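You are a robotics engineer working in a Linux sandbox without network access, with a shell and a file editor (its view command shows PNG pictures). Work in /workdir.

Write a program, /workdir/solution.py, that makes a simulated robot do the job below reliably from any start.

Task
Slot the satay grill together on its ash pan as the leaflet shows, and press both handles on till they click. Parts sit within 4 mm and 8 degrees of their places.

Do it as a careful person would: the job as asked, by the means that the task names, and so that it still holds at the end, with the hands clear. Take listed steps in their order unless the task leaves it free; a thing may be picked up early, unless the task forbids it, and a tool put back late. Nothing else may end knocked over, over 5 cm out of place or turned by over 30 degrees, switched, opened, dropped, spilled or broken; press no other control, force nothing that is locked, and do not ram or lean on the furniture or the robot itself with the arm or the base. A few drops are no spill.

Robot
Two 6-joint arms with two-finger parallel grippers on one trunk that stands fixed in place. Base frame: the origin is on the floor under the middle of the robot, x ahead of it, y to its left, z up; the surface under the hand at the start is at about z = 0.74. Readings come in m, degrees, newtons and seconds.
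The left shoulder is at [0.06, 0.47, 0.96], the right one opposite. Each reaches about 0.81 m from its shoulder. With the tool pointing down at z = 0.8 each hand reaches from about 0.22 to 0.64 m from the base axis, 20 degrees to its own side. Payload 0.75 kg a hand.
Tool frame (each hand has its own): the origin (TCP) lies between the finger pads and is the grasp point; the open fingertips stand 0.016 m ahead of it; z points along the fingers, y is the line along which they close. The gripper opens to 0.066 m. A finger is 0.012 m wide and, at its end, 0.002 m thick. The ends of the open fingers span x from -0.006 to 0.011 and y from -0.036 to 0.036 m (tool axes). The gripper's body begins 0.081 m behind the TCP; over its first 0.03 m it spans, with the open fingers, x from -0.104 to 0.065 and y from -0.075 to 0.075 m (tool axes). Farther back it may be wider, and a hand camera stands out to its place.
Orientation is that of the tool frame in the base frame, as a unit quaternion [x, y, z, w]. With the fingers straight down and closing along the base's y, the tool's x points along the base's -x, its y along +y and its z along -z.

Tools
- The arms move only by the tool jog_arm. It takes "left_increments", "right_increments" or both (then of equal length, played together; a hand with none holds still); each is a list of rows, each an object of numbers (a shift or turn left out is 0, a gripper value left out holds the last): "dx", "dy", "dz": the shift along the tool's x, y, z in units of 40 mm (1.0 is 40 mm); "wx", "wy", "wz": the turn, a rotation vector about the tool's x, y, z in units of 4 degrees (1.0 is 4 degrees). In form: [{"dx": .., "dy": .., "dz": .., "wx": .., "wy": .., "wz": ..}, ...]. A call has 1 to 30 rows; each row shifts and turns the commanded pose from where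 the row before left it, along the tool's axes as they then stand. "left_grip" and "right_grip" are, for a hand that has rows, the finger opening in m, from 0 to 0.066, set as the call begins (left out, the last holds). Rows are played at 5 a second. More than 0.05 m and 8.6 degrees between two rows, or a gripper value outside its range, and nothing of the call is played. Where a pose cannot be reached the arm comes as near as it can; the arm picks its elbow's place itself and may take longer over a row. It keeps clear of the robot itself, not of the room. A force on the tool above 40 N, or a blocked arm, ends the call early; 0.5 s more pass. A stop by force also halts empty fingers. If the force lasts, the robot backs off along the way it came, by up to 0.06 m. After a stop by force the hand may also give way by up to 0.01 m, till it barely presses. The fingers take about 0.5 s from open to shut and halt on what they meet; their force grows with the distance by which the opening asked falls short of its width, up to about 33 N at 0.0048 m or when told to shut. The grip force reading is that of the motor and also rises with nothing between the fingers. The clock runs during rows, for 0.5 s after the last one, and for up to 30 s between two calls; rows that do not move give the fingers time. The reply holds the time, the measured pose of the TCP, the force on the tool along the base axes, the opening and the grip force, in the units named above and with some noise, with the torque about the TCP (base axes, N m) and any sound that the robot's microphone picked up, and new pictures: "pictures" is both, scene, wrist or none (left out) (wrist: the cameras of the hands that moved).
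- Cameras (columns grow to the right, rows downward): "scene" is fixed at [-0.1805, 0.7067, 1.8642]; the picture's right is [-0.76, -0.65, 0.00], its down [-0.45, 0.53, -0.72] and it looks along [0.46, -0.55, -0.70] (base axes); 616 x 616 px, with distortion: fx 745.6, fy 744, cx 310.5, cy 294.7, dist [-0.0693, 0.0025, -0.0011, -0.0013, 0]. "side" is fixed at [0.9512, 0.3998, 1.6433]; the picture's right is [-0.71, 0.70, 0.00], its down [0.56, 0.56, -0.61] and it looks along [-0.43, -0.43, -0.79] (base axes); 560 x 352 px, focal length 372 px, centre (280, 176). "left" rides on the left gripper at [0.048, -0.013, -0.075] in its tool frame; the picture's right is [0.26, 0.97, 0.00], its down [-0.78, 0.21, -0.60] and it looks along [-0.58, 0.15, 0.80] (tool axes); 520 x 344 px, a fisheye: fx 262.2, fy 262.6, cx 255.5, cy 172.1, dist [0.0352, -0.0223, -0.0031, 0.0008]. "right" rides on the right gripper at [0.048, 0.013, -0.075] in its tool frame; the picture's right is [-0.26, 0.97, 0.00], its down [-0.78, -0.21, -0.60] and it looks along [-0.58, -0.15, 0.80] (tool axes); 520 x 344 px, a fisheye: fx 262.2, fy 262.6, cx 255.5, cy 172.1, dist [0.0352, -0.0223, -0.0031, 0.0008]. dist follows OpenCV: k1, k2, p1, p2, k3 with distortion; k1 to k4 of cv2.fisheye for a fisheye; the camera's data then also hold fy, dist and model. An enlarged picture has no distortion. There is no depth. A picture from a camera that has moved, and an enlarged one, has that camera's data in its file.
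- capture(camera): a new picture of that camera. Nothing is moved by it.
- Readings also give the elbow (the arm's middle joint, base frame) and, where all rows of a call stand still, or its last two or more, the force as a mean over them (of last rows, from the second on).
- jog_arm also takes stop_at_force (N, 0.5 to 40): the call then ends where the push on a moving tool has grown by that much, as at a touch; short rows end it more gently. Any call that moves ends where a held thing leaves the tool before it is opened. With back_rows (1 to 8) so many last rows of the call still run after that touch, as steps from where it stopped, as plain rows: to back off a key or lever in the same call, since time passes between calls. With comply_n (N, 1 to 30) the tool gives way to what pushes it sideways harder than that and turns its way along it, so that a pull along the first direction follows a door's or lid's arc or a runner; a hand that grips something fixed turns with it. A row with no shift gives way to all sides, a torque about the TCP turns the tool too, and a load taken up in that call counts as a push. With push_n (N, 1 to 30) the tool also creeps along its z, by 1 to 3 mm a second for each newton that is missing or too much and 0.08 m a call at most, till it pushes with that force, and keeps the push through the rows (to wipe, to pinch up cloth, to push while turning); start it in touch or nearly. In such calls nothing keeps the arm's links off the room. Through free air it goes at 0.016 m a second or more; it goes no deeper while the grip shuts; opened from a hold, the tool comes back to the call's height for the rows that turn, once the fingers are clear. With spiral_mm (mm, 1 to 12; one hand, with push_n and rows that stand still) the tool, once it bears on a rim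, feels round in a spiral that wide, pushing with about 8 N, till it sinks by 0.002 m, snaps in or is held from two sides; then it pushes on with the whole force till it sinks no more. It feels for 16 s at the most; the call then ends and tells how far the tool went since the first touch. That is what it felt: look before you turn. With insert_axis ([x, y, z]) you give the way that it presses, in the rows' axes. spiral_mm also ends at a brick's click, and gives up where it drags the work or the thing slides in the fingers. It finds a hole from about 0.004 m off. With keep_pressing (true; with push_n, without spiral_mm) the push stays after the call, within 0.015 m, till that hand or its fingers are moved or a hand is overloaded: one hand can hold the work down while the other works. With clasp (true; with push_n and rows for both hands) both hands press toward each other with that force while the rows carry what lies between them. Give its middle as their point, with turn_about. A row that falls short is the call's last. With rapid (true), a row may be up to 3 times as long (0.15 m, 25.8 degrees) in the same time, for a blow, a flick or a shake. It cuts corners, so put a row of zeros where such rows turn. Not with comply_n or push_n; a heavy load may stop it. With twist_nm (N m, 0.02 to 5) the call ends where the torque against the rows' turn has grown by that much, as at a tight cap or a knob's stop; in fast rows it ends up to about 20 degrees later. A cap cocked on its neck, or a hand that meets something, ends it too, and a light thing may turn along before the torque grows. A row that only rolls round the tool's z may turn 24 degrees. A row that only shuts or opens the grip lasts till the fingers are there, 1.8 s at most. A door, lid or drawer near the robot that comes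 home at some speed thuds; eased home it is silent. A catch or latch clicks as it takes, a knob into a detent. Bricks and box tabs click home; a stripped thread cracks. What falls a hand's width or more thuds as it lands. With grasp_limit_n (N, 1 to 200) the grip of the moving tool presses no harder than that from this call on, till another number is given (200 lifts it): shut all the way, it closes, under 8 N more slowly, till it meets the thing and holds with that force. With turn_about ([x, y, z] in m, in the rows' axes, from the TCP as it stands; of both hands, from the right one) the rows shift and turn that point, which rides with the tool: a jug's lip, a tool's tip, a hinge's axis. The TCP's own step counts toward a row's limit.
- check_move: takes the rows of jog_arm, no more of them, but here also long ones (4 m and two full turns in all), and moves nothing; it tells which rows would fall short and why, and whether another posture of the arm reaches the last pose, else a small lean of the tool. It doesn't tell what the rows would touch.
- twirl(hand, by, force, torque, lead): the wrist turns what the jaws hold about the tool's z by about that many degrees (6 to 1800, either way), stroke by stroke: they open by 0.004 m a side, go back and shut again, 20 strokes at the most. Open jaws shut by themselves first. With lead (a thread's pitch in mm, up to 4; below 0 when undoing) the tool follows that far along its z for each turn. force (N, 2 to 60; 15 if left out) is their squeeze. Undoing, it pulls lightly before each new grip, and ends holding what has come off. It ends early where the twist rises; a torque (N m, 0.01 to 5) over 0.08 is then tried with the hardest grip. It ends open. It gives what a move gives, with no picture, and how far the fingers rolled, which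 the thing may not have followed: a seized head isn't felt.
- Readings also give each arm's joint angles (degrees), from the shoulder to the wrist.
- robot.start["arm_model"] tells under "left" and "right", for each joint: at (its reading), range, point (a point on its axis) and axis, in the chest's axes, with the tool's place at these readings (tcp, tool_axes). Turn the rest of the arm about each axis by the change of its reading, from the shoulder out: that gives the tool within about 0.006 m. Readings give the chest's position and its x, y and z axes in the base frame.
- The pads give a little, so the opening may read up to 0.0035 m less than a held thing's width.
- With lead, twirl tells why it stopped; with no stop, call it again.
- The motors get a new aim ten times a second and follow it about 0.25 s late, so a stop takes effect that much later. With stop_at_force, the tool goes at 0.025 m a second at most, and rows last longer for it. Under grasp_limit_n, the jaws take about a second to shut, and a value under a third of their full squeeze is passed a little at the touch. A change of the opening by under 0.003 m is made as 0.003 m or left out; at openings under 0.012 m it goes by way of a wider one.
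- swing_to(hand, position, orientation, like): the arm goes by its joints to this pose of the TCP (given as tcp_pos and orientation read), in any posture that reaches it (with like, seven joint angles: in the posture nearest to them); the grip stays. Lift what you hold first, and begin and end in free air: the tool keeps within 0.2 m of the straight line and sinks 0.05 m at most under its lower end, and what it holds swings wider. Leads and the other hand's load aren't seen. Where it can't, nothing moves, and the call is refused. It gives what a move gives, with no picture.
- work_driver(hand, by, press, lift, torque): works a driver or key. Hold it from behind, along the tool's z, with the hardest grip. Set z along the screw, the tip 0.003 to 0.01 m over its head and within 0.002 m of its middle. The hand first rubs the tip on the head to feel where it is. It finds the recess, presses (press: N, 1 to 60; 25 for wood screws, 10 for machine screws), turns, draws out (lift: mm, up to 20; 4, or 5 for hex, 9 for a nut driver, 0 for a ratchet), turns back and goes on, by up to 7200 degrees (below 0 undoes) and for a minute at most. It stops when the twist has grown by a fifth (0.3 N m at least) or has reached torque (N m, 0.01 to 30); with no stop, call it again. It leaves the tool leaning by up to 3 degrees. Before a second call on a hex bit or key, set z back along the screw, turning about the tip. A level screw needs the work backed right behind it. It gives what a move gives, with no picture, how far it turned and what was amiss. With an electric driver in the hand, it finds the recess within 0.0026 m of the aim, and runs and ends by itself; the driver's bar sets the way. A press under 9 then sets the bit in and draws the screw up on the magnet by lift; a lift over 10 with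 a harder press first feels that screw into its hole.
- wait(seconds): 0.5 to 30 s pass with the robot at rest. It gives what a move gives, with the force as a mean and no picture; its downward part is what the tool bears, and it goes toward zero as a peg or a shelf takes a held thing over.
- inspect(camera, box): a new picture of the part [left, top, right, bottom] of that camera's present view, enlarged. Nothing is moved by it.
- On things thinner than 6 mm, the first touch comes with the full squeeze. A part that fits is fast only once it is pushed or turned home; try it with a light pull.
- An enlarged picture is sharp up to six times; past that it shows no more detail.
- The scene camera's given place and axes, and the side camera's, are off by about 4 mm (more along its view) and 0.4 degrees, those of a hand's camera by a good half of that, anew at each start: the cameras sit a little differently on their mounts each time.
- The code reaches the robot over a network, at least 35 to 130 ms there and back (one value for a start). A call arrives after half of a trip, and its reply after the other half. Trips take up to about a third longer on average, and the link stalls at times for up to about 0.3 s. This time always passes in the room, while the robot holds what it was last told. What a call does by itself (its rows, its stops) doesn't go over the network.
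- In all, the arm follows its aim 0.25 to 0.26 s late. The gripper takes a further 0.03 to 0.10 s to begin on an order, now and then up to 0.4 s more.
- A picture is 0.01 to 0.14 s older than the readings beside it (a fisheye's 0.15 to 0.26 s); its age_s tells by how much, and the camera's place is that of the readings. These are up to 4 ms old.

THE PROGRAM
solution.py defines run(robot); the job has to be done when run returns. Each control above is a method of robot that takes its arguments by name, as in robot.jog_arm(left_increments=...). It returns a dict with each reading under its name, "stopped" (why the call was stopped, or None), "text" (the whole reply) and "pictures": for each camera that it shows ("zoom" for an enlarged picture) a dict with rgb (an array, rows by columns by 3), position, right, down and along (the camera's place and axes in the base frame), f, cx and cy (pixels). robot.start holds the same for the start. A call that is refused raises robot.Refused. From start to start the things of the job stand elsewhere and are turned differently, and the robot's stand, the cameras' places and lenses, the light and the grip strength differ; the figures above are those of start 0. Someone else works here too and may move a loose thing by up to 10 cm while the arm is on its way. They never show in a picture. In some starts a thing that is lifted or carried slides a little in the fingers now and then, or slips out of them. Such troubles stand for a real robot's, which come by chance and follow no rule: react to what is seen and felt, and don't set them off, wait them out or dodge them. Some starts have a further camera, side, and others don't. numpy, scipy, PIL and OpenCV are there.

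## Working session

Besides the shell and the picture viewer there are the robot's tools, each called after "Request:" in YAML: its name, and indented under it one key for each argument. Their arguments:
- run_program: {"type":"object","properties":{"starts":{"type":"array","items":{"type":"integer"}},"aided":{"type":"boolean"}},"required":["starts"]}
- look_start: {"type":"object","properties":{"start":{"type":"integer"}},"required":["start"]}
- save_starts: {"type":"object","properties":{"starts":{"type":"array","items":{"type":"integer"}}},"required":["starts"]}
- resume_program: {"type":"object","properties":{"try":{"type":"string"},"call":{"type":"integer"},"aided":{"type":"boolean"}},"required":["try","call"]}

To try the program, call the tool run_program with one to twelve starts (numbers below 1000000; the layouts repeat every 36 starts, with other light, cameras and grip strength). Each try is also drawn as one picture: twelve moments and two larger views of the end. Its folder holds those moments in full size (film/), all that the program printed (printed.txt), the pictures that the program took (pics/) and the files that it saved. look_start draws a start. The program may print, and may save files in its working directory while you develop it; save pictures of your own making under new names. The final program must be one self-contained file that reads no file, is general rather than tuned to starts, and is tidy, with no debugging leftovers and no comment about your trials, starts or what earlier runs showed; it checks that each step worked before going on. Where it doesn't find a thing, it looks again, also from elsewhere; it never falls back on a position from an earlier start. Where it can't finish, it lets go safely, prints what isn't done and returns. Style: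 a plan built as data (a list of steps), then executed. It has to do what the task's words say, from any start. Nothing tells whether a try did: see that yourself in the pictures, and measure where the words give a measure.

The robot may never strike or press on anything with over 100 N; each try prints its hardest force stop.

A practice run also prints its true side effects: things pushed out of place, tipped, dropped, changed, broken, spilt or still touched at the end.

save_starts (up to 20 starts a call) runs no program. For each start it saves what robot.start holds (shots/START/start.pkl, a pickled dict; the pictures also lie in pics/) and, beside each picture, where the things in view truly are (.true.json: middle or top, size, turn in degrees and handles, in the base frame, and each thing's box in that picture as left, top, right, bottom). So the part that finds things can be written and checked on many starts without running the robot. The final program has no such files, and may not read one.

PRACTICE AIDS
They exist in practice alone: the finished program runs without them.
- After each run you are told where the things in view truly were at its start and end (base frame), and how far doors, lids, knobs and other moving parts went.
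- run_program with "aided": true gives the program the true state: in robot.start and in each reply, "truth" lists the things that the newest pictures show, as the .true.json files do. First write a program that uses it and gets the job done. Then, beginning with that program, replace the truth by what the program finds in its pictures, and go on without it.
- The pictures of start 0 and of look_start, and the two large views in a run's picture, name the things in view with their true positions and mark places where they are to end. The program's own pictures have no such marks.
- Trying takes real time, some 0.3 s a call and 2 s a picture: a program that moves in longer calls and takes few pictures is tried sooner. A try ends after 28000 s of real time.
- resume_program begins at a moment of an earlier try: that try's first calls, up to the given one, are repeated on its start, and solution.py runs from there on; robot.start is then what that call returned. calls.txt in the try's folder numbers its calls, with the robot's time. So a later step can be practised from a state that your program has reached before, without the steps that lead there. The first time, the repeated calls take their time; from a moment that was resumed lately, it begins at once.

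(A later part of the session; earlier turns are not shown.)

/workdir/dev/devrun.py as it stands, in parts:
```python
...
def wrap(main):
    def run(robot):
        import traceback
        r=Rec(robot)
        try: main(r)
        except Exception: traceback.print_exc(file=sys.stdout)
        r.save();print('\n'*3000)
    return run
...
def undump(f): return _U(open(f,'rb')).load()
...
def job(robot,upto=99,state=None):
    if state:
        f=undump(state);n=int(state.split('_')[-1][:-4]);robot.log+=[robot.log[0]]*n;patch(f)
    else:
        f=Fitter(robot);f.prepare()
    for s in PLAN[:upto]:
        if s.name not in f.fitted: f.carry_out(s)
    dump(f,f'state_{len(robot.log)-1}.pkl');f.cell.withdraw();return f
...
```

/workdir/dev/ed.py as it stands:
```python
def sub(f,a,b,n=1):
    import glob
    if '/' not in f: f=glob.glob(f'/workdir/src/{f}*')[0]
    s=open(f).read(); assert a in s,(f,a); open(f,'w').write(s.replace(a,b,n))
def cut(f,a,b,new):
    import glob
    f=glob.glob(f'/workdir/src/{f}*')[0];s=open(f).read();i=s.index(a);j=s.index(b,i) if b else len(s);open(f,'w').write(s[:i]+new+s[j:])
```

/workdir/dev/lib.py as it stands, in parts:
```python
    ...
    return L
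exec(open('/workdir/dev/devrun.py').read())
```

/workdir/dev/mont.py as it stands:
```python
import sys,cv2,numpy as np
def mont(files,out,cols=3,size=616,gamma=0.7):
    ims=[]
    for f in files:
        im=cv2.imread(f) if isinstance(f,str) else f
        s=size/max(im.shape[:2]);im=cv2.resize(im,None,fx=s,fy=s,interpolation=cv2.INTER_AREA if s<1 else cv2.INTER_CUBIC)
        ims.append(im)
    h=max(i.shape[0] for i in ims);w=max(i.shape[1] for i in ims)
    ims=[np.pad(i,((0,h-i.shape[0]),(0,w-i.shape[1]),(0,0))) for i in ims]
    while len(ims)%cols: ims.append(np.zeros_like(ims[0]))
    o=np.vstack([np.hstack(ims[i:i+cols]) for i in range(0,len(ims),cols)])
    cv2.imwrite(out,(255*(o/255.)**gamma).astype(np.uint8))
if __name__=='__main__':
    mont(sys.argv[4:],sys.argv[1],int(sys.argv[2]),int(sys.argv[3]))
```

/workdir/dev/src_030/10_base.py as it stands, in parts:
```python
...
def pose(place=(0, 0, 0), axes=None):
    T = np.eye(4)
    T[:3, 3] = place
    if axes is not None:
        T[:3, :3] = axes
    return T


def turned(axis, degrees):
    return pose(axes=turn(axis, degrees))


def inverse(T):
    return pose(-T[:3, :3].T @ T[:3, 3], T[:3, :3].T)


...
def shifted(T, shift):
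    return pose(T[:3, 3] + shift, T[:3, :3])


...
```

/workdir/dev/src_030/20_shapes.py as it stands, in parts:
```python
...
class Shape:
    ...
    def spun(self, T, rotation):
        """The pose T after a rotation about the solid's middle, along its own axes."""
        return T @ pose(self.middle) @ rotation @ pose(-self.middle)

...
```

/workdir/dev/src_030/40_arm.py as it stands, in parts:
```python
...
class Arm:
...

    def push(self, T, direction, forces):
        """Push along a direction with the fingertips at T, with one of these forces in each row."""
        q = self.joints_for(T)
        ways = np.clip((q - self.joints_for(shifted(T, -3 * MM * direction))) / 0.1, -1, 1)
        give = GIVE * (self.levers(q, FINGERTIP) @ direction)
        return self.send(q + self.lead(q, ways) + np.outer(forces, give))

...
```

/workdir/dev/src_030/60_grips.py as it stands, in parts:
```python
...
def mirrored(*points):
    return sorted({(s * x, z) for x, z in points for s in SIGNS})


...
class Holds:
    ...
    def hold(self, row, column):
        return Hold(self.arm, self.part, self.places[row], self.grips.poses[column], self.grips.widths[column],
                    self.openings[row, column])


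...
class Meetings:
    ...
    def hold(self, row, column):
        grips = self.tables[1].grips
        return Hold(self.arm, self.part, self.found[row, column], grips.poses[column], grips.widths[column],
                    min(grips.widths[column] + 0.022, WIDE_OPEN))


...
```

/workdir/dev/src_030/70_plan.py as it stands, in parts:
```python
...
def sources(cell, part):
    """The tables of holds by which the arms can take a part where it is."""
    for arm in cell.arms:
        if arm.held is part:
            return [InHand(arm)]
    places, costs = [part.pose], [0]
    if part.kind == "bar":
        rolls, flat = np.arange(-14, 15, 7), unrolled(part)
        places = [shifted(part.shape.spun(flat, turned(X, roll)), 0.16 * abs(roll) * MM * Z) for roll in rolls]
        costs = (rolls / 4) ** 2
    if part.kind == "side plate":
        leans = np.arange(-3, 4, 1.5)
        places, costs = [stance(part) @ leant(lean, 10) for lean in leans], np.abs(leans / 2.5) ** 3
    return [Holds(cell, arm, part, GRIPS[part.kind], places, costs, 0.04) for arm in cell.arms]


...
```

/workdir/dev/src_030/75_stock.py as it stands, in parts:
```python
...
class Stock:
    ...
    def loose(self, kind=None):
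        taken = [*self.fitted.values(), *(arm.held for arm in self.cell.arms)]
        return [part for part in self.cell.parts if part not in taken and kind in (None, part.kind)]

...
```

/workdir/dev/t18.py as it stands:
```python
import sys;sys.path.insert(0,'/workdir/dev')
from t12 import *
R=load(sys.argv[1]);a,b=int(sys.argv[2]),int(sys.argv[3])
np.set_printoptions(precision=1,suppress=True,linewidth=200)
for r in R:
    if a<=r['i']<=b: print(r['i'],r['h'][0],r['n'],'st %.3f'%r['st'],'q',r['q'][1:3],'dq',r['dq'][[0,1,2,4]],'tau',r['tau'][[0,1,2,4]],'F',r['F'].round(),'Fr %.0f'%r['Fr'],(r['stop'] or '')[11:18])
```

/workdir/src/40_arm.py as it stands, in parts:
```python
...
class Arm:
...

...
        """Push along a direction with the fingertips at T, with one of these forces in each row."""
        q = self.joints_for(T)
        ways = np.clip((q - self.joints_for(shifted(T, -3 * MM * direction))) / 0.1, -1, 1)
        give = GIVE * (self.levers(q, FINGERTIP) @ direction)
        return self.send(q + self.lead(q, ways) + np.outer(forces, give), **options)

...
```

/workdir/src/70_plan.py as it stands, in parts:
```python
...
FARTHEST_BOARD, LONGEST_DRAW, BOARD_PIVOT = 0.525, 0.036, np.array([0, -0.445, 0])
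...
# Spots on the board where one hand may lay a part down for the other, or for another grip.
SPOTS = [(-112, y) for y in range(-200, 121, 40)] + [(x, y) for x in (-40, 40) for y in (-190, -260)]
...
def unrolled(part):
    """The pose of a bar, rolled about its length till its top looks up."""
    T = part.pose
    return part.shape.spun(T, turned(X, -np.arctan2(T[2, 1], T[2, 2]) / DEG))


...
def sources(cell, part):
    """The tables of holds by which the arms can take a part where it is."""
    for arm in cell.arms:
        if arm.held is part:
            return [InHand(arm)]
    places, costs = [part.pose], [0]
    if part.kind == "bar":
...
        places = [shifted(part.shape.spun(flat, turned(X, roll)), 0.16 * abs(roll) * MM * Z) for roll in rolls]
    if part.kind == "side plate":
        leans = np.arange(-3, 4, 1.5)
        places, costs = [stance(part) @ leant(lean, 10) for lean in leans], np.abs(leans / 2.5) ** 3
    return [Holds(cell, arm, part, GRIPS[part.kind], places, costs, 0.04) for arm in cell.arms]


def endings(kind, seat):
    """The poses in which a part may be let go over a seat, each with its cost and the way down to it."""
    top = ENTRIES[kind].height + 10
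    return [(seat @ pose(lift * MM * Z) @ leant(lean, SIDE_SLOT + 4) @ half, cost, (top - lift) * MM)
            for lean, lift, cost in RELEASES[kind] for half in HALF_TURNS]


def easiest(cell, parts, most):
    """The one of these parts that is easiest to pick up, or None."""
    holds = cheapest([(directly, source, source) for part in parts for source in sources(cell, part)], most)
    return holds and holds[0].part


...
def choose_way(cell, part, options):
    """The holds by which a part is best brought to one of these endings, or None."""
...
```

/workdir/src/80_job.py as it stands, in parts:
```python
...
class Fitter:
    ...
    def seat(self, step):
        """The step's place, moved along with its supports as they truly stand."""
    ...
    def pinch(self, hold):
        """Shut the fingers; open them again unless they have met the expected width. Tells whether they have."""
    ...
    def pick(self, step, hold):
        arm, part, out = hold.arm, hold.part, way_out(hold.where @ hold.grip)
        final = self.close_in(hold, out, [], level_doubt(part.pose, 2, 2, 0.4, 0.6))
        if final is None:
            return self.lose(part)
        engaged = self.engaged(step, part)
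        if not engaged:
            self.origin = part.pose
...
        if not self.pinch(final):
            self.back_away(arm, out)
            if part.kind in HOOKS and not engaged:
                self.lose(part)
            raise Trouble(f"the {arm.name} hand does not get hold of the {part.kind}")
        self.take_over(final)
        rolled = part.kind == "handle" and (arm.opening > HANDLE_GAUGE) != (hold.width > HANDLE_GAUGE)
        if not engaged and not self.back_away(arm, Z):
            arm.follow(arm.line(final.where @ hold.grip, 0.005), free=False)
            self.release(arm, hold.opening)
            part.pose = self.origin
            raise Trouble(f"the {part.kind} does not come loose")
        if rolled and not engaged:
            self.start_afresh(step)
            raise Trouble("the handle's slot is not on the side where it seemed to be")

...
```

```bash
cd /workdir && cat > /tmp/e.py <<'EOF'
import sys;sys.path.insert(0,'/workdir/dev')
from ed import *
sub('70','''        rolls, flat = np.arange(-14, 15, 7), unrolled(part)
        places = [shifted(part.shape.spun(flat, turned(X, roll)), 0.16 * abs(roll) * MM * Z) for roll in rolls]
        costs = (rolls / 4) ** 2
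''','''        (rolls, costs), flat = zip(*BAR_ROLLS), unrolled(part)
        places = [shifted(part.shape.spun(flat, turned(X, roll)), 0.16 * abs(roll) * MM * Z) for roll in rolls]
''')
sub('70','''# Spots on the board''','''# To reach farther, the hand may roll about a lying bar by these angles, at these costs.
BAR_ROLLS = mirrored((0, 0), (7, 3), (14, 12), (21, 45), (25, 47), (29, 52))
# Spots on the board''')
sub('40','def push(self, T, direction, forces):','def push(self, T, direction, forces, **options):')
sub('40','np.outer(forces, give))','np.outer(forces, give), **options)')
sub('80','''            self.origin = part.pose
        if not self.pinch(final):''','''            self.origin = part.pose
        if part.kind == "bar" and out[2] < np.cos(18 * DEG):
            # A hand that is rolled this far gets round the bar only with its lower finger on the ground.
            arm.push(final.where @ final.grip, -Z, [1, 2])
            arm.push(final.where @ final.grip, -Z, [2, 2], grip=0)
        if not self.pinch(final):''')
EOF
python3 /tmp/e.py && cat > dev/res35.py <<'EOF'
import sys;sys.path.insert(0,'/workdir/dev')
import lib
S={907:'032_start35/state_583',902:'032_start71/state_581',865:'032_start107/state_548'}
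run=lib.wrap(lambda robot: lib.job(robot,12,state='/workdir/runs/%s.pkl'%S[min(S,key=lambda t:abs(t+.5-robot.start['t']))]))
EOF
cp dev/res35.py solution.py; ls runs/032_start71/state_581.pkl runs/032_start107/state_548.pkl; sed -n '582,586p' runs/032_start35/calls.txt | cut -c1-100
```

```text
runs/032_start107/state_548.pkl
runs/032_start71/state_581.pkl
582 926.2 s inspect
583 926.3 s inspect
584 934.5 s jog_arm
585 935.5 s jog_arm
586 936.3 s jog_arm
```

Request:
resume_program:
  try: "032_start35"
  call: 583

```text
start 35: the program ran to its end; ended at 964 s after 34 calls; force stops 0; side effects: none; picture: runs/033_start35/film.png
truly, at the start (base frame, m): end plate middle [0.49, 0.18, 0.802], turned -90.0 degrees; end plate middle [0.49, 0.32, 0.802], turned -90.0 degrees; dividing plate middle [0.49, 0.25, 0.781], turned -90.0 degrees; side plate middle [0.672, 0.265, 0.784], turned -90.0 degrees; side plate middle [0.612, 0.265, 0.784], turned -90.0 degrees; charcoal grate middle [0.632, -0.231, 0.773], turned 0.0 degrees; charcoal grate middle [0.65, -0.446, 0.773], turned 92.0 degrees; grill bar middle [0.468, -0.185, 0.754], turned 85.0 degrees; grill bar middle [0.738, -0.388, 0.744], turned -101.0 degrees; grill bar middle [0.494, -0.269, 0.754], turned -90.0 degrees; grill bar middle [0.406, -0.281, 0.754], turned -6.0 degrees; grill bar middle [0.494, -0.345, 0.754], turned -90.0 degrees; wooden handle middle [0.492, -0.412, 0.762], turned 12.0 degrees; wooden handle middle [0.429, -0.429, 0.762], turned -134.0 degrees; grill kitting board middle [0.56, -0.025, 0.753], turned -90.0 degrees; ash pan middle [0.575, -0.025, 0.76], turned -90.0 degrees
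truly, at the end (base frame, m): end plate middle [0.538, 0.075, 0.808], turned -86.0 degrees; end plate middle [0.551, -0.125, 0.808], turned 94.0 degrees; dividing plate middle [0.545, -0.025, 0.787], turned 94.0 degrees; side plate middle [0.498, -0.028, 0.806], turned -86.0 degrees; side plate middle [0.592, -0.022, 0.806], turned -86.0 degrees; charcoal grate middle [0.549, -0.075, 0.779], turned -86.0 degrees; charcoal grate middle [0.543, 0.024, 0.779], turned 93.0 degrees; grill bar middle [0.544, 0.01, 0.839], turned 94.0 degrees; grill bar middle [0.738, -0.388, 0.744], turned -101.0 degrees; grill bar middle [0.54, 0.047, 0.839], turned -86.0 degrees; grill bar middle [0.545, -0.025, 0.839], turned 94.0 degrees; grill bar middle [0.547, -0.061, 0.839], turned 94.0 degrees; wooden handle middle [0.487, -0.417, 0.762], turned 16.0 degrees; wooden handle middle [0.426, -0.438, 0.762], turned -130.0 degrees
```

```bash
cd /workdir && grep -av '^$' runs/033_start35/printed.txt | cut -c1-220 | tail -40
```

```text
[584 967s] travel right 25 err [-0.16 -0.    0.34  0.26  0.21 -0.24]
[587 969s] aim right (3.335711427113049, 121) 21 [-0.12 -0.04  0.25]
[588 971s] travel right 6 err [ 0.06  0.39 -0.5   0.54  0.27 -0.46]
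[590 972s] aim right (3.3441585737255464, 118) 31 [-0.05 -0.02  0.28]
[591 974s] travel right 9 err [-0.17 -0.02 -0.07  0.38 -0.01 -0.06]
[594 977s] travel left 11 err [-0.35 -0.19  0.03  0.18 -0.11 -0.28]
[595 979s] travel right 10 err [-0.44 -0.    0.26 -0.02 -0.17 -0.37]
[601 984s]   hunt bar 0.77 [158] 91 0.86 [ 733.58 -392.16  743.99]
[601 984s] TROUBLE no bar is within reach
Trying the outer right bar again: no bar is within reach.
[601 984s] TROUBLE no bar is within reach
Trying the outer right bar again: no bar is within reach.
[601 984s] TROUBLE no bar is within reach
Trying the outer right bar again: no bar is within reach.
[601 984s] LOST bar
[601 985s] aim right (3.327778463405936, 118) 31 [-0.05 -0.02  0.28]
[602 988s] travel right 10 err [ 0.09 -0.17  0.    0.43  0.36 -0.39]
[604 990s] aim right (3.5718594010839344, 121) 21 [-0.12 -0.04  0.25]
[605 992s] travel right 9 err [-0.06  0.26 -0.53  0.05  0.36 -0.37]
[607 993s] aim right (3.3446229058549823, 118) 31 [-0.05 -0.02  0.28]
[608 995s] travel right 9 err [-0.01 -0.16  0.49  0.14 -0.31  0.49]
[611 999s] travel right 10 err [-0.17  0.23 -0.32  0.02 -0.01 -0.04]
[617 1005s]   hunt bar 0.76 [157] 91 0.86 [ 733.6  -392.32  743.97]
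[617 1005s] TROUBLE no bar is within reach
Trying the outer right bar again: no bar is within reach.
[617 1005s] TROUBLE no bar is within reach
Trying the outer right bar again: no bar is within reach.
[617 1005s] TROUBLE no bar is within reach
Traceback (most recent call last):
  File "<string>", line 24, in run
  File "solution.py", line 4, in <lambda>
    run=lib.wrap(lambda robot: lib.job(robot,12,state='/workdir/runs/%s.pkl'%S[min(S,key=lambda t:abs(t+.5-robot.start['t']))]))
                               ~~~~~~~^^^^^^^^^^^^^^^^^^^^^^^^^^^^^^^^^^^^^^^^^^^^^^^^^^^^^^^^^^^^^^^^^^^^^^^^^^^^^^^^^^^^^^^^^
  File "<string>", line 54, in job
  File "/workdir/src/80_job.py", line 436, in carry_out
    self.advance(step)
    ~~~~~~~~~~~~^^^^^^
  File "/workdir/src/80_job.py", line 385, in advance
    raise Trouble(f"no {step.kind} is within reach")
lib.Trouble: no bar is within reach
```

```bash
cd /workdir && python3 - <<'EOF'
import sys;sys.path.insert(0,'/workdir/dev')
from ed import *
sub('70','(21, 45), (25, 47), (29, 52)','(21, 22), (25, 23), (29, 25), (33, 29)')
EOF
cat > dev/t51.py <<'EOF'
import sys;sys.path.insert(0,'/workdir/dev')
from lib import *
for s in sys.argv[1:]:
    f=undump(s);cell=f.cell;step=STEPS['outer right bar'];t=time.time()
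    part=easiest(cell,f.stock.loose('bar'),DEAREST);print(s,part and part.pose[:3,3])
    if part: choose_way(cell,part,endings('bar',f.seat(step)));print(time.time()-t)
print(BAR_ROLLS)
EOF
python3 dev/t51.py runs/032_start35/state_583.pkl runs/032_start35/state_617.pkl runs/032_start71/state_581.pkl runs/032_start107/state_548.pkl
```

```text
runs/032_start35/state_583.pkl [ 0.73 -0.38  0.74]
[0 12s] way directly 32.2 r#11 c31.1 lean30 at(30,19) w8/13 s567 n100 | r#1 c1.1 lean8 at(30,19) w8/36 s570 n55
11.623987674713135
runs/032_start35/state_617.pkl [ 0.73 -0.39  0.74]
[0 14s] way directly 30.8 r#11 c30.3 lean33 at(33,19) w8/17 s574 n7 | r#1 c0.5 lean16 at(33,19) w8/36 s552 n40
2.29841685295105
runs/032_start71/state_581.pkl [ 0.73 -0.38  0.74]
[0 26s] way directly 31.7 r#1 c31.2 lean30 at(-30,19) w8/13 s568 n98 | r#0 c0.5 lean8 at(-30,19) w8/36 s564 n62
11.617862224578857
runs/032_start107/state_548.pkl [ 0.73 -0.38  0.74]
[0 37s] way directly 32.0 r#11 c31.4 lean30 at(30,19) w8/13 s569 n83 | r#1 c0.6 lean8 at(30,19) w8/36 s565 n58
11.422008514404297
[(-33, 29), (-29, 25), (-25, 23), (-21, 22), (-14, 12), (-7, 3), (0, 0), (7, 3), (14, 12), (21, 22), (25, 23), (29, 25), (33, 29)]
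```

Request:
resume_program:
  try: "032_start35"
  call: 583

```text
start 35: the program ran to its end; ended at 1106 s after 119 calls; force stops 0; side effects: none; picture: runs/034_start35/film.png
truly, at the start (base frame, m): end plate middle [0.49, 0.18, 0.802], turned -90.0 degrees; end plate middle [0.49, 0.32, 0.802], turned -90.0 degrees; dividing plate middle [0.49, 0.25, 0.781], turned -90.0 degrees; side plate middle [0.672, 0.265, 0.784], turned -90.0 degrees; side plate middle [0.612, 0.265, 0.784], turned -90.0 degrees; charcoal grate middle [0.632, -0.231, 0.773], turned 0.0 degrees; charcoal grate middle [0.65, -0.446, 0.773], turned 92.0 degrees; grill bar middle [0.468, -0.185, 0.754], turned 85.0 degrees; grill bar middle [0.738, -0.388, 0.744], turned -101.0 degrees; grill bar middle [0.494, -0.269, 0.754], turned -90.0 degrees; grill bar middle [0.406, -0.281, 0.754], turned -6.0 degrees; grill bar middle [0.494, -0.345, 0.754], turned -90.0 degrees; wooden handle middle [0.492, -0.412, 0.762], turned 12.0 degrees; wooden handle middle [0.429, -0.429, 0.762], turned -134.0 degrees; grill kitting board middle [0.56, -0.025, 0.753], turned -90.0 degrees; ash pan middle [0.575, -0.025, 0.76], turned -90.0 degrees
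truly, at the end (base frame, m): end plate middle [0.538, 0.075, 0.808], turned -86.0 degrees; end plate middle [0.551, -0.125, 0.808], turned 94.0 degrees; dividing plate middle [0.545, -0.025, 0.787], turned 94.0 degrees; side plate middle [0.498, -0.028, 0.806], turned -86.0 degrees; side plate middle [0.592, -0.022, 0.806], turned -86.0 degrees; charcoal grate middle [0.549, -0.075, 0.779], turned -86.0 degrees; charcoal grate middle [0.543, 0.024, 0.779], turned 93.0 degrees; grill bar middle [0.544, 0.01, 0.839], turned 94.0 degrees; grill bar middle [0.764, -0.384, 0.744], turned -170.0 degrees; grill bar middle [0.54, 0.047, 0.839], turned -86.0 degrees; grill bar middle [0.545, -0.025, 0.839], turned 94.0 degrees; grill bar middle [0.547, -0.061, 0.839], turned 94.0 degrees; wooden handle middle [0.487, -0.417, 0.762], turned 16.0 degrees; wooden handle middle [0.426, -0.438, 0.762], turned -130.0 degrees
```

```bash
cd /workdir && grep -av '^$' runs/034_start35/printed.txt | cut -c1-220 | tail -40
```

```text
[670 151s] aim right (3.3143153634173146, 118) 31 [-0.05 -0.02  0.28]
[671 154s] travel right 11 err [-0.09  0.07 -0.29  0.48  0.7  -0.68]
[673 155s] aim right (3.6552043802134984, 1674) 15 [-0.09  0.03  0.19]
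[674 156s] travel right 6 err [-0.17  0.17 -0.79  1.44  0.24 -1.41]
[676 158s] aim right (3.2653505958481173, 118) 31 [-0.05 -0.02  0.28]
[677 159s] travel right 7 err [ 0.04  0.57 -0.16  0.4   0.29 -0.28]
[680 162s] travel right 11 err [-0.2   0.04 -0.08 -0.29 -0.3  -0.07]
[686 169s]   hunt bar 0.78 [193] 100 0.96 [ 759.33 -388.49  743.99]
[686 169s] TROUBLE no bar is within reach
Trying the outer right bar again: no bar is within reach.
[686 169s] TROUBLE no bar is within reach
Trying the outer right bar again: no bar is within reach.
[686 169s] TROUBLE no bar is within reach
Trying the outer right bar again: no bar is within reach.
[686 169s] LOST bar
[686 169s] aim right (3.312121422456814, 118) 31 [-0.05 -0.02  0.28]
[687 173s] travel right 11 err [ 0.1  -0.48  0.79 -0.08 -0.18  0.19]
[689 174s] aim right (3.653591563447442, 1674) 15 [-0.09  0.03  0.19]
[690 175s] travel right 6 err [-0.08  0.07  0.2   0.08 -0.28  0.12]
[692 176s] aim right (3.282096796861458, 118) 31 [-0.05 -0.02  0.28]
[693 178s] travel right 6 err [-0.04 -0.61  0.48 -0.09 -0.57  0.33]
[696 181s] travel right 11 err [-0.42  0.34 -0.7  -0.2   0.3  -0.54]
[702 186s]   hunt bar 0.77 [185] 100 0.92 [ 759.39 -388.71  743.98]
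[702 187s] TROUBLE no bar is within reach
Trying the outer right bar again: no bar is within reach.
[702 187s] TROUBLE no bar is within reach
Trying the outer right bar again: no bar is within reach.
[702 187s] TROUBLE no bar is within reach
Traceback (most recent call last):
  File "<string>", line 24, in run
  File "solution.py", line 4, in <lambda>
    run=lib.wrap(lambda robot: lib.job(robot,12,state='/workdir/runs/%s.pkl'%S[min(S,key=lambda t:abs(t+.5-robot.start['t']))]))
                               ~~~~~~~^^^^^^^^^^^^^^^^^^^^^^^^^^^^^^^^^^^^^^^^^^^^^^^^^^^^^^^^^^^^^^^^^^^^^^^^^^^^^^^^^^^^^^^^^
  File "<string>", line 54, in job
  File "/workdir/src/80_job.py", line 436, in carry_out
    self.advance(step)
    ~~~~~~~~~~~~^^^^^^
  File "/workdir/src/80_job.py", line 385, in advance
    raise Trouble(f"no {step.kind} is within reach")
lib.Trouble: no bar is within reach
```

```bash
cd /workdir && grep -av '^$' runs/034_start35/printed.txt | cut -c1-220 | head -75 | grep -av "aim right"; ls runs/034_start35/*.jpg
```

```text
[583 0s] STEP outer right bar t 907.8
[583 10s] way directly 32.2 r#11 c31.1 lean30 at(30,19) w8/13 s567 n100 | r#1 c1.1 lean8 at(30,19) w8/36 s570 n55
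[585 23s] travel right 46 err [ 0.05  0.17  0.56  0.46 -0.03  0.14]
[589 26s]   see bar 37 0.86 [12.13  5.9   0.27  0.22 -0.21 -3.92] [(12, 0.23), (9, 0.31), (10, 0.55)] trim [-0.42 -0.39  0.6 ]
[589 26s] LOST bar
[590 29s] travel right 12 err [ 0.11  0.2  -0.27  0.14 -0.01 -0.47]
[594 33s] travel right 5 err [-0.06  0.54 -1.37 -0.78  0.92  0.6 ]
[597 35s] travel right 5 err [-0.04  0.15 -0.42  0.23  0.2  -0.06]
[600 38s] travel left 11 err [-0.08 -0.4   0.4  -0.16 -0.2   0.09]
[601 40s] travel right 12 err [-0.69 -0.18  0.65  0.12 -0.67 -0.41]
[607 46s]   hunt bar 0.78 [170] 94 0.88 [ 733.55 -392.13  743.98]
[607 48s] way directly 30.7 r#1 c30.3 lean33 at(-33,19) w8/17 s574 n7 | r#0 c0.5 lean16 at(-33,19) w8/36 s552 n37
[609 56s] travel right 35 err [ 0.01  0.08 -0.58 -0.08  0.54  0.33]
[613 60s]   see bar 40 0.84 [-0.42 -0.11  0.23  0.5  -0.03  0.12] [(14, 0.2), (11, 0.14), (13, 0.19)] trim [-0.8   0.13  1.75]
[614 62s] glide right miss 1.14 mm 0.42 deg
[616 69s] glide right miss 3.81 mm 0.15 deg
[617 71s] glide right miss 3.53 mm 0.15 deg
[620 75s] grasp right bar 0.0 [-0.29 -0.48 -1.31  0.47 -0.05  0.07]
[622 79s] LOST bar
[623 83s] travel right 23 err [ 0.02 -0.14  0.15  0.11 -0.06  0.31]
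[627 87s] travel right 9 err [-0.08  0.01 -0.33  0.58  0.26 -0.94]
[630 90s] travel right 9 err [-0.09  0.15 -0.33  0.27  0.11  0.17]
[633 93s] travel right 10 err [-0.15 -0.07  0.22 -0.   -0.15 -0.28]
[639 100s]   hunt bar 0.77 [157] 90 0.88 [ 746.53 -390.88  743.97]
[639 100s] TROUBLE the right hand does not get hold of the bar
Trying the outer right bar again: the right hand does not get hold of the bar.
[639 106s] way directly 37.0 r#0 c36.1 lean36 at(-19,19) w8/17 s577 n33 | r#0 c0.8 lean16 at(-19,19) w8/22 s563 n50
[640 113s] travel right 13 err [ 0.08  0.17 -0.38 -0.11  0.5  -0.19]
[644 117s]   see bar 37 0.81 [ 0.42 -0.28  0.37 -0.55  0.43 -0.19] [(13, 0.19), (11, 0.2), (13, 0.16)] trim [-0.84 -0.33  1.49]
[645 118s] glide right miss 2.09 mm 0.24 deg
[647 124s] glide right miss 2.26 mm 0.27 deg
[648 124s] glide right miss 2.24 mm 0.43 deg
[651 127s] grasp right bar 0.0 [-0.87 -1.41 -2.14  0.65 -0.04  0.09]
[653 131s] LOST bar
[654 134s] travel right 23 err [ 0.03  0.32 -0.09  0.24  0.3  -0.18]
[658 138s] travel right 8 err [-0.17  0.01 -0.51  0.56 -0.12 -0.5 ]
[661 141s] travel right 8 err [-0.06  0.05 -0.37  0.43  0.05 -0.36]
[664 144s] travel right 11 err [ 0.02 -0.29  0.47 -0.34 -0.32  0.19]
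[670 150s]   hunt bar 0.77 [185] 97 0.93 [ 759.47 -388.72  743.97]
[670 150s] TROUBLE the right hand does not get hold of the bar
Trying the outer right bar again: the right hand does not get hold of the bar.
[670 150s] TROUBLE no bar is within reach
Trying the outer right bar again: no bar is within reach.
[670 150s] LOST bar
[671 154s] travel right 11 err [-0.09  0.07 -0.29  0.48  0.7  -0.68]
[674 156s] travel right 6 err [-0.17  0.17 -0.79  1.44  0.24 -1.41]
[677 159s] travel right 7 err [ 0.04  0.57 -0.16  0.4   0.29 -0.28]
[680 162s] travel right 11 err [-0.2   0.04 -0.08 -0.29 -0.3  -0.07]
[686 169s]   hunt bar 0.78 [193] 100 0.96 [ 759.33 -388.49  743.99]
[686 169s] TROUBLE no bar is within reach
Trying the outer right bar again: no bar is within reach.
[686 169s] TROUBLE no bar is within reach
Trying the outer right bar again: no bar is within reach.
[686 169s] TROUBLE no bar is within reach
Trying the outer right bar again: no bar is within reach.
[686 169s] LOST bar
[687 173s] travel right 11 err [ 0.1  -0.48  0.79 -0.08 -0.18  0.19]
[690 175s] travel right 6 err [-0.08  0.07  0.2   0.08 -0.28  0.12]
[693 178s] travel right 6 err [-0.04 -0.61  0.48 -0.09 -0.57  0.33]
[696 181s] travel right 11 err [-0.42  0.34 -0.7  -0.2   0.3  -0.54]
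runs/034_start35/o0589_bar.jpg
runs/034_start35/o0607_stock.jpg
runs/034_start35/o0613_bar.jpg
runs/034_start35/o0639_stock.jpg
runs/034_start35/o0644_bar.jpg
runs/034_start35/o0670_stock.jpg
runs/034_start35/o0686_stock.jpg
runs/034_start35/o0702_stock.jpg
```

```bash
cd /workdir && python3 -c "
import cv2,numpy as np
ims=[cv2.imread('runs/034_start35/'+n) for n in ('o0613_bar.jpg','o0644_bar.jpg','o0670_stock.jpg')]
w=1500;ims=[cv2.resize(i,(w,int(i.shape[0]*w/i.shape[1]))) for i in ims];cv2.imwrite('v/a35.png',np.vstack(ims))"; python3 dev/t18.py 034_start35 30 39 2>&1 | cut -c1-200
```

```text
(no output)
```

View /workdir/v/a35.png

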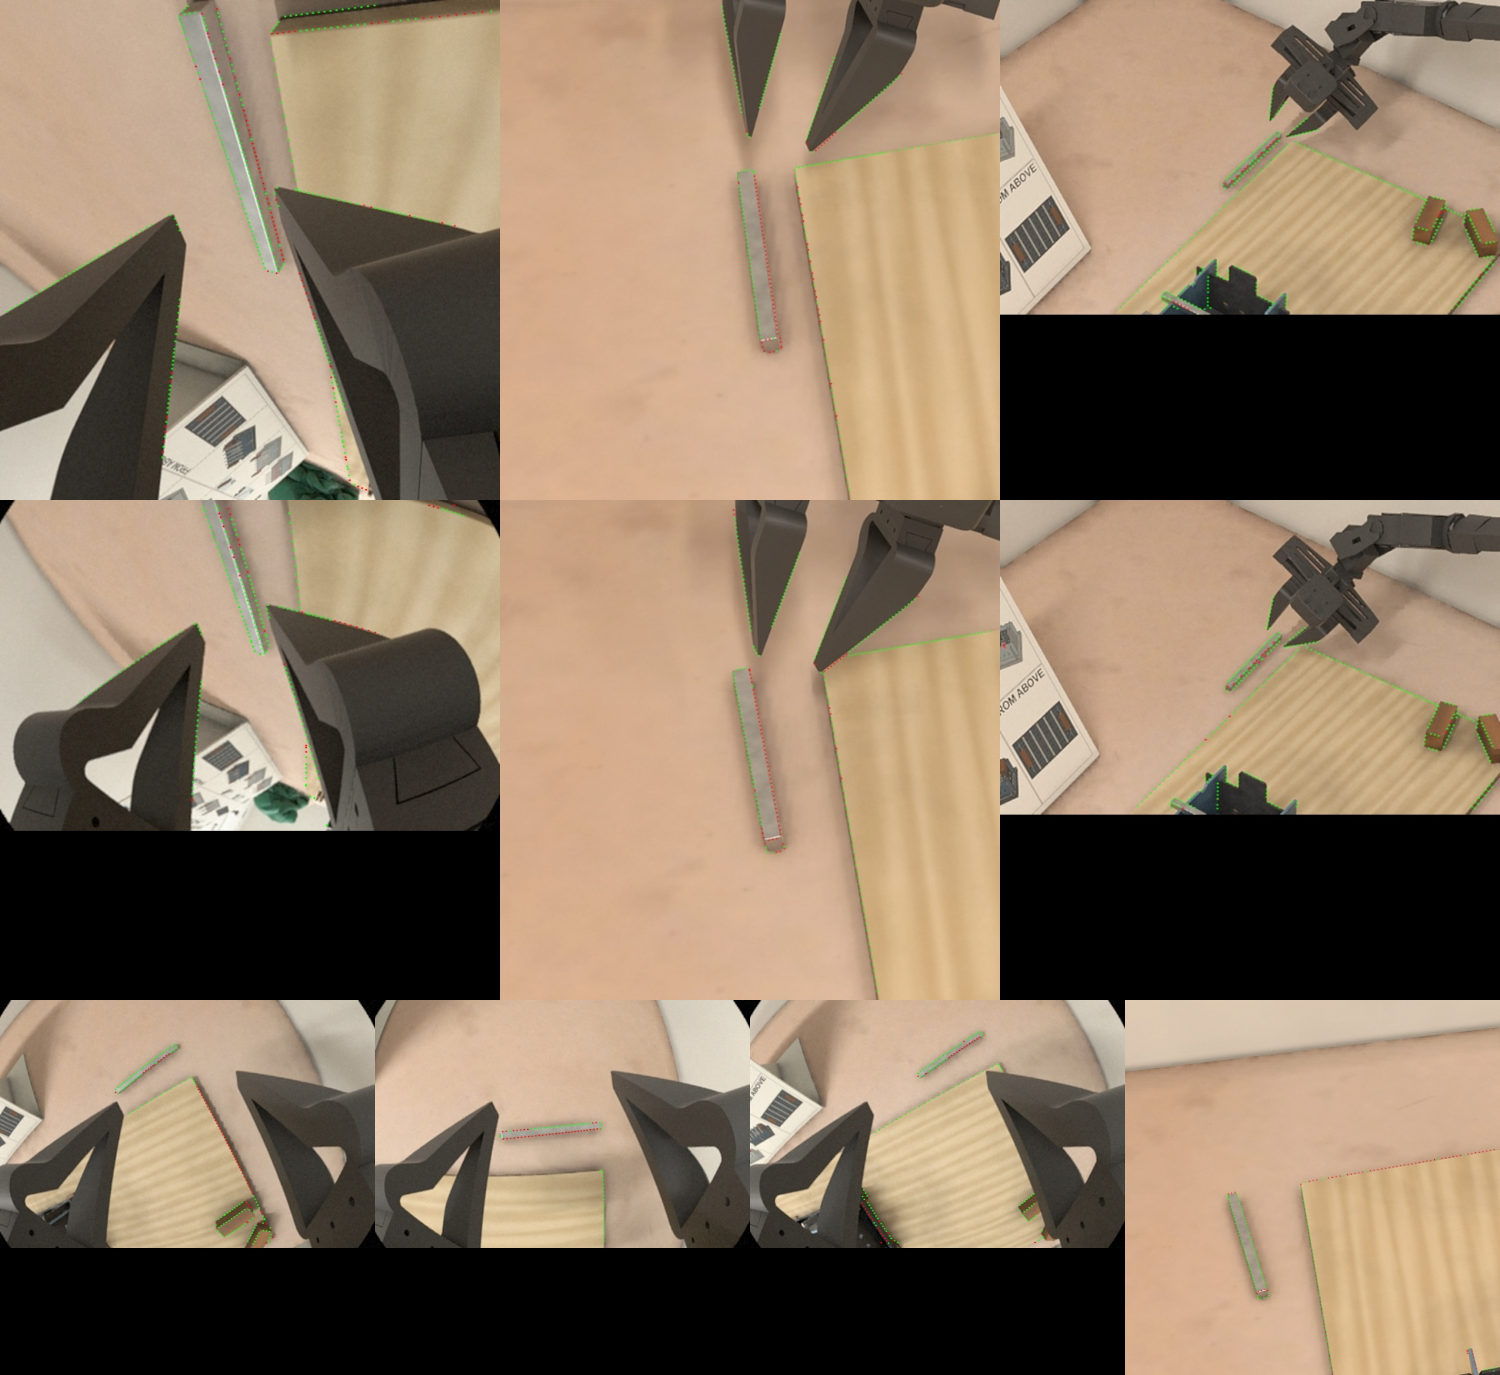

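```bash
cd /workdir && grep -n "opening = min(hold.opening" dev/src_0*/80_job.py | cut -c1-200; grep -al "by_raking" runs/02[4-9]*/printed.txt | tr '\n' ' '
```

```text
dev/src_009/80_job.py:124:        opening = min(hold.opening + 2 * abs((inverse(offset @ hold.grip) @ hold.grip)[1, 3]), WIDE_OPEN)
dev/src_017/80_job.py:121:        opening = min(hold.opening + 2 * abs((inverse(offset @ hold.grip) @ hold.grip)[1, 3]), WIDE_OPEN)
dev/src_021/80_job.py:129:        opening = min(hold.opening + 2 * abs((inverse(offset @ hold.grip) @ hold.grip)[1, 3]), WIDE_OPEN)
dev/src_022/80_job.py:129:        opening = min(hold.opening + 2 * abs((inverse(offset @ hold.grip) @ hold.grip)[1, 3]), WIDE_OPEN)
dev/src_023/80_job.py:136:        opening = min(hold.opening + 2 * abs((inverse(offset @ hold.grip) @ hold.grip)[1, 3]), WIDE_OPEN)
dev/src_024/80_job.py:139:        opening = min(hold.opening + 2 * abs((inverse(offset @ hold.grip) @ hold.grip)[1, 3]), WIDE_OPEN)
dev/src_025/80_job.py:140:        opening = min(hold.opening + 2 * abs((inverse(offset @ hold.grip) @ hold.grip)[1, 3]), WIDE_OPEN)
dev/src_026/80_job.py:143:        opening = min(hold.opening + 2 * abs((inverse(offset @ hold.grip) @ hold.grip)[1, 3]), WIDE_OPEN)
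dev/src_027/80_job.py:149:        opening = min(hold.opening + 2 * abs((inverse(offset @ hold.grip) @ hold.grip)[1, 3]), WIDE_OPEN)
dev/src_028/80_job.py:154:        opening = min(hold.opening + 2 * abs((inverse(offset @ hold.grip) @ hold.grip)[1, 3]), WIDE_OPEN)
dev/src_030/80_job.py:154:        opening = min(hold.opening + 2 * abs((inverse(planned) @ part.pose @ hold.grip)[1, 3]), WIDE_OPEN)
runs/024_start50/printed.txt runs/025_start75/printed.txt runs/026_start50/printed.txt runs/027_start111/printed.txt runs/029_start147/printed.txt 
```

```bash
cd /workdir && python3 - <<'EOF'
import sys;sys.path.insert(0,'/workdir/dev')
from ed import *
sub('80','''        opening = min(hold.opening + 2 * abs((inverse(planned) @ part.pose @ hold.grip)[1, 3]), WIDE_OPEN)
''','''        sway = abs((inverse(planned) @ part.pose @ hold.grip)[1, 3]) if part.kind == "side plate" else 0
        opening = min(hold.opening + 2 * sway, WIDE_OPEN)
''')
EOF
```

```text
(no output)
```

Request:
resume_program:
  try: "032_start35"
  call: 583

```text
start 35: the program ran to its end; ended at 1087 s after 88 calls; force stops 0; side effects: none; picture: runs/035_start35/film.png
truly, at the start (base frame, m): end plate middle [0.49, 0.18, 0.802], turned -90.0 degrees; end plate middle [0.49, 0.32, 0.802], turned -90.0 degrees; dividing plate middle [0.49, 0.25, 0.781], turned -90.0 degrees; side plate middle [0.672, 0.265, 0.784], turned -90.0 degrees; side plate middle [0.612, 0.265, 0.784], turned -90.0 degrees; charcoal grate middle [0.632, -0.231, 0.773], turned 0.0 degrees; charcoal grate middle [0.65, -0.446, 0.773], turned 92.0 degrees; grill bar middle [0.468, -0.185, 0.754], turned 85.0 degrees; grill bar middle [0.738, -0.388, 0.744], turned -101.0 degrees; grill bar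 middle [0.494, -0.269, 0.754], turned -90.0 degrees; grill bar middle [0.406, -0.281, 0.754], turned -6.0 degrees; grill bar middle [0.494, -0.345, 0.754], turned -90.0 degrees; wooden handle middle [0.492, -0.412, 0.762], turned 12.0 degrees; wooden handle middle [0.429, -0.429, 0.762], turned -134.0 degrees; grill kitting board middle [0.56, -0.025, 0.753], turned -90.0 degrees; ash pan middle [0.575, -0.025, 0.76], turned -90.0 degrees
truly, at the end (base frame, m): end plate middle [0.538, 0.075, 0.808], turned -86.0 degrees; end plate middle [0.551, -0.125, 0.808], turned 94.0 degrees; dividing plate middle [0.545, -0.025, 0.787], turned 94.0 degrees; side plate middle [0.498, -0.028, 0.806], turned -86.0 degrees; side plate middle [0.592, -0.022, 0.806], turned -86.0 degrees; charcoal grate middle [0.549, -0.075, 0.779], turned -86.0 degrees; charcoal grate middle [0.543, 0.024, 0.779], turned 93.0 degrees; grill bar middle [0.544, 0.01, 0.839], turned 94.0 degrees; grill bar middle [0.55, -0.097, 0.839], turned 135.0 degrees; grill bar middle [0.54, 0.047, 0.839], turned -86.0 degrees; grill bar middle [0.545, -0.025, 0.839], turned 94.0 degrees; grill bar middle [0.547, -0.061, 0.839], turned 94.0 degrees; wooden handle middle [0.487, -0.417, 0.762], turned 16.0 degrees; wooden handle middle [0.426, -0.438, 0.762], turned -130.0 degrees
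```

```bash
cd /workdir && grep -av '^$' runs/035_start35/printed.txt | cut -c1-220 | grep -av "aim \|travel" | head -40
```

```text
[583 0s] STEP outer right bar t 907.8
[583 11s] way directly 32.2 r#11 c31.1 lean30 at(30,19) w8/13 s567 n100 | r#1 c1.1 lean8 at(30,19) w8/36 s570 n55
[589 26s]   see bar 33 0.84 [11.8   5.78  0.37  0.12 -0.1  -3.89] [(2, 0.53), (9, 0.33), (8, 0.57)] trim [-0.29 -0.06  0.67]
[589 26s] LOST bar
[607 44s]   hunt bar 0.79 [169] 94 0.88 [ 733.55 -392.11  743.99]
[607 47s] way directly 30.8 r#11 c30.3 lean33 at(33,19) w8/17 s574 n7 | r#1 c0.5 lean16 at(33,19) w8/36 s552 n37
[613 57s]   see bar 38 0.84 [ 0.45  0.13  0.23 -0.44  0.07  0.08] [(12, 0.74), (10, 0.22), (8, 0.56)] trim [-0.59 -0.2   1.54]
[614 58s] glide right miss 0.99 mm 0.45 deg
[616 63s] glide right miss 1.20 mm 0.47 deg
[619 66s] REPLY ['stopped in row 4 (right hand): the held thing left the tool; the commanded pose is now the measured one'] [-20.6, -0.3, 0.3]
[619 66s] grasp right bar 0.0 [ 1.97  7.48  4.33 -0.13  0.48  0.22]
[621 69s] LOST bar
[638 85s]   hunt bar 0.78 [151] 87 0.87 [ 739.49 -391.96  743.98]
[638 85s] TROUBLE the right hand does not get hold of the bar
Trying the outer right bar again: the right hand does not get hold of the bar.
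[638 89s] way directly 33.2 r#1 c32.4 lean33 at(-19,19) w8/17 s579 n21 | r#0 c0.8 lean16 at(-19,19) w8/22 s563 n49
[643 97s]   see bar 35 0.85 [ 0.02 -0.4   0.36 -0.6   0.13  0.  ] [(5, 0.21), (11, 0.14), (13, 0.16)] trim [-0.79 -0.24  1.46]
[644 98s] glide right miss 1.68 mm 0.33 deg
[646 104s] glide right miss 0.78 mm 0.55 deg
[649 107s] grasp right bar 7.0 [-0.28  2.7  -0.37 -0.15 -0.06  0.07]
[650 109s] way directly 0.8 r#0 c0.8 lean16 at(-19,18) w8/22 s563 n1
[659 126s]   see bar 52 0.74 [-0.99  0.54 -4.51  1.64  0.4   0.12] [(0, 0.0), (12, 0.23), (13, 0.29), (10, 0.0)] trim [ 0.34  0.13 -1.07] [ 0.52 -0.18 -0.01]
[660 132s]   line [-0.34  0.62  0.97  0.31 -0.1   0.4 ]
[661 134s]   down -2 [ 0.08  0.15  0.56  0.39 -0.29  0.15] [3.3, 2.3, 5.3]
[669 143s]   see bar 40 0.81 [ 0.87  0.44 -0.39  0.06  0.27 -0.71] [(10, 0.42), (13, 0.22), (13, 0.33), (9, 0.0)] trim [ 1.19  0.24 -0.6 ] [1.27 0.66 0.59]
[669 143s] PLACED outer right bar 1.1 mm 0.8 deg [  0.87 -71.57  84.61]
```

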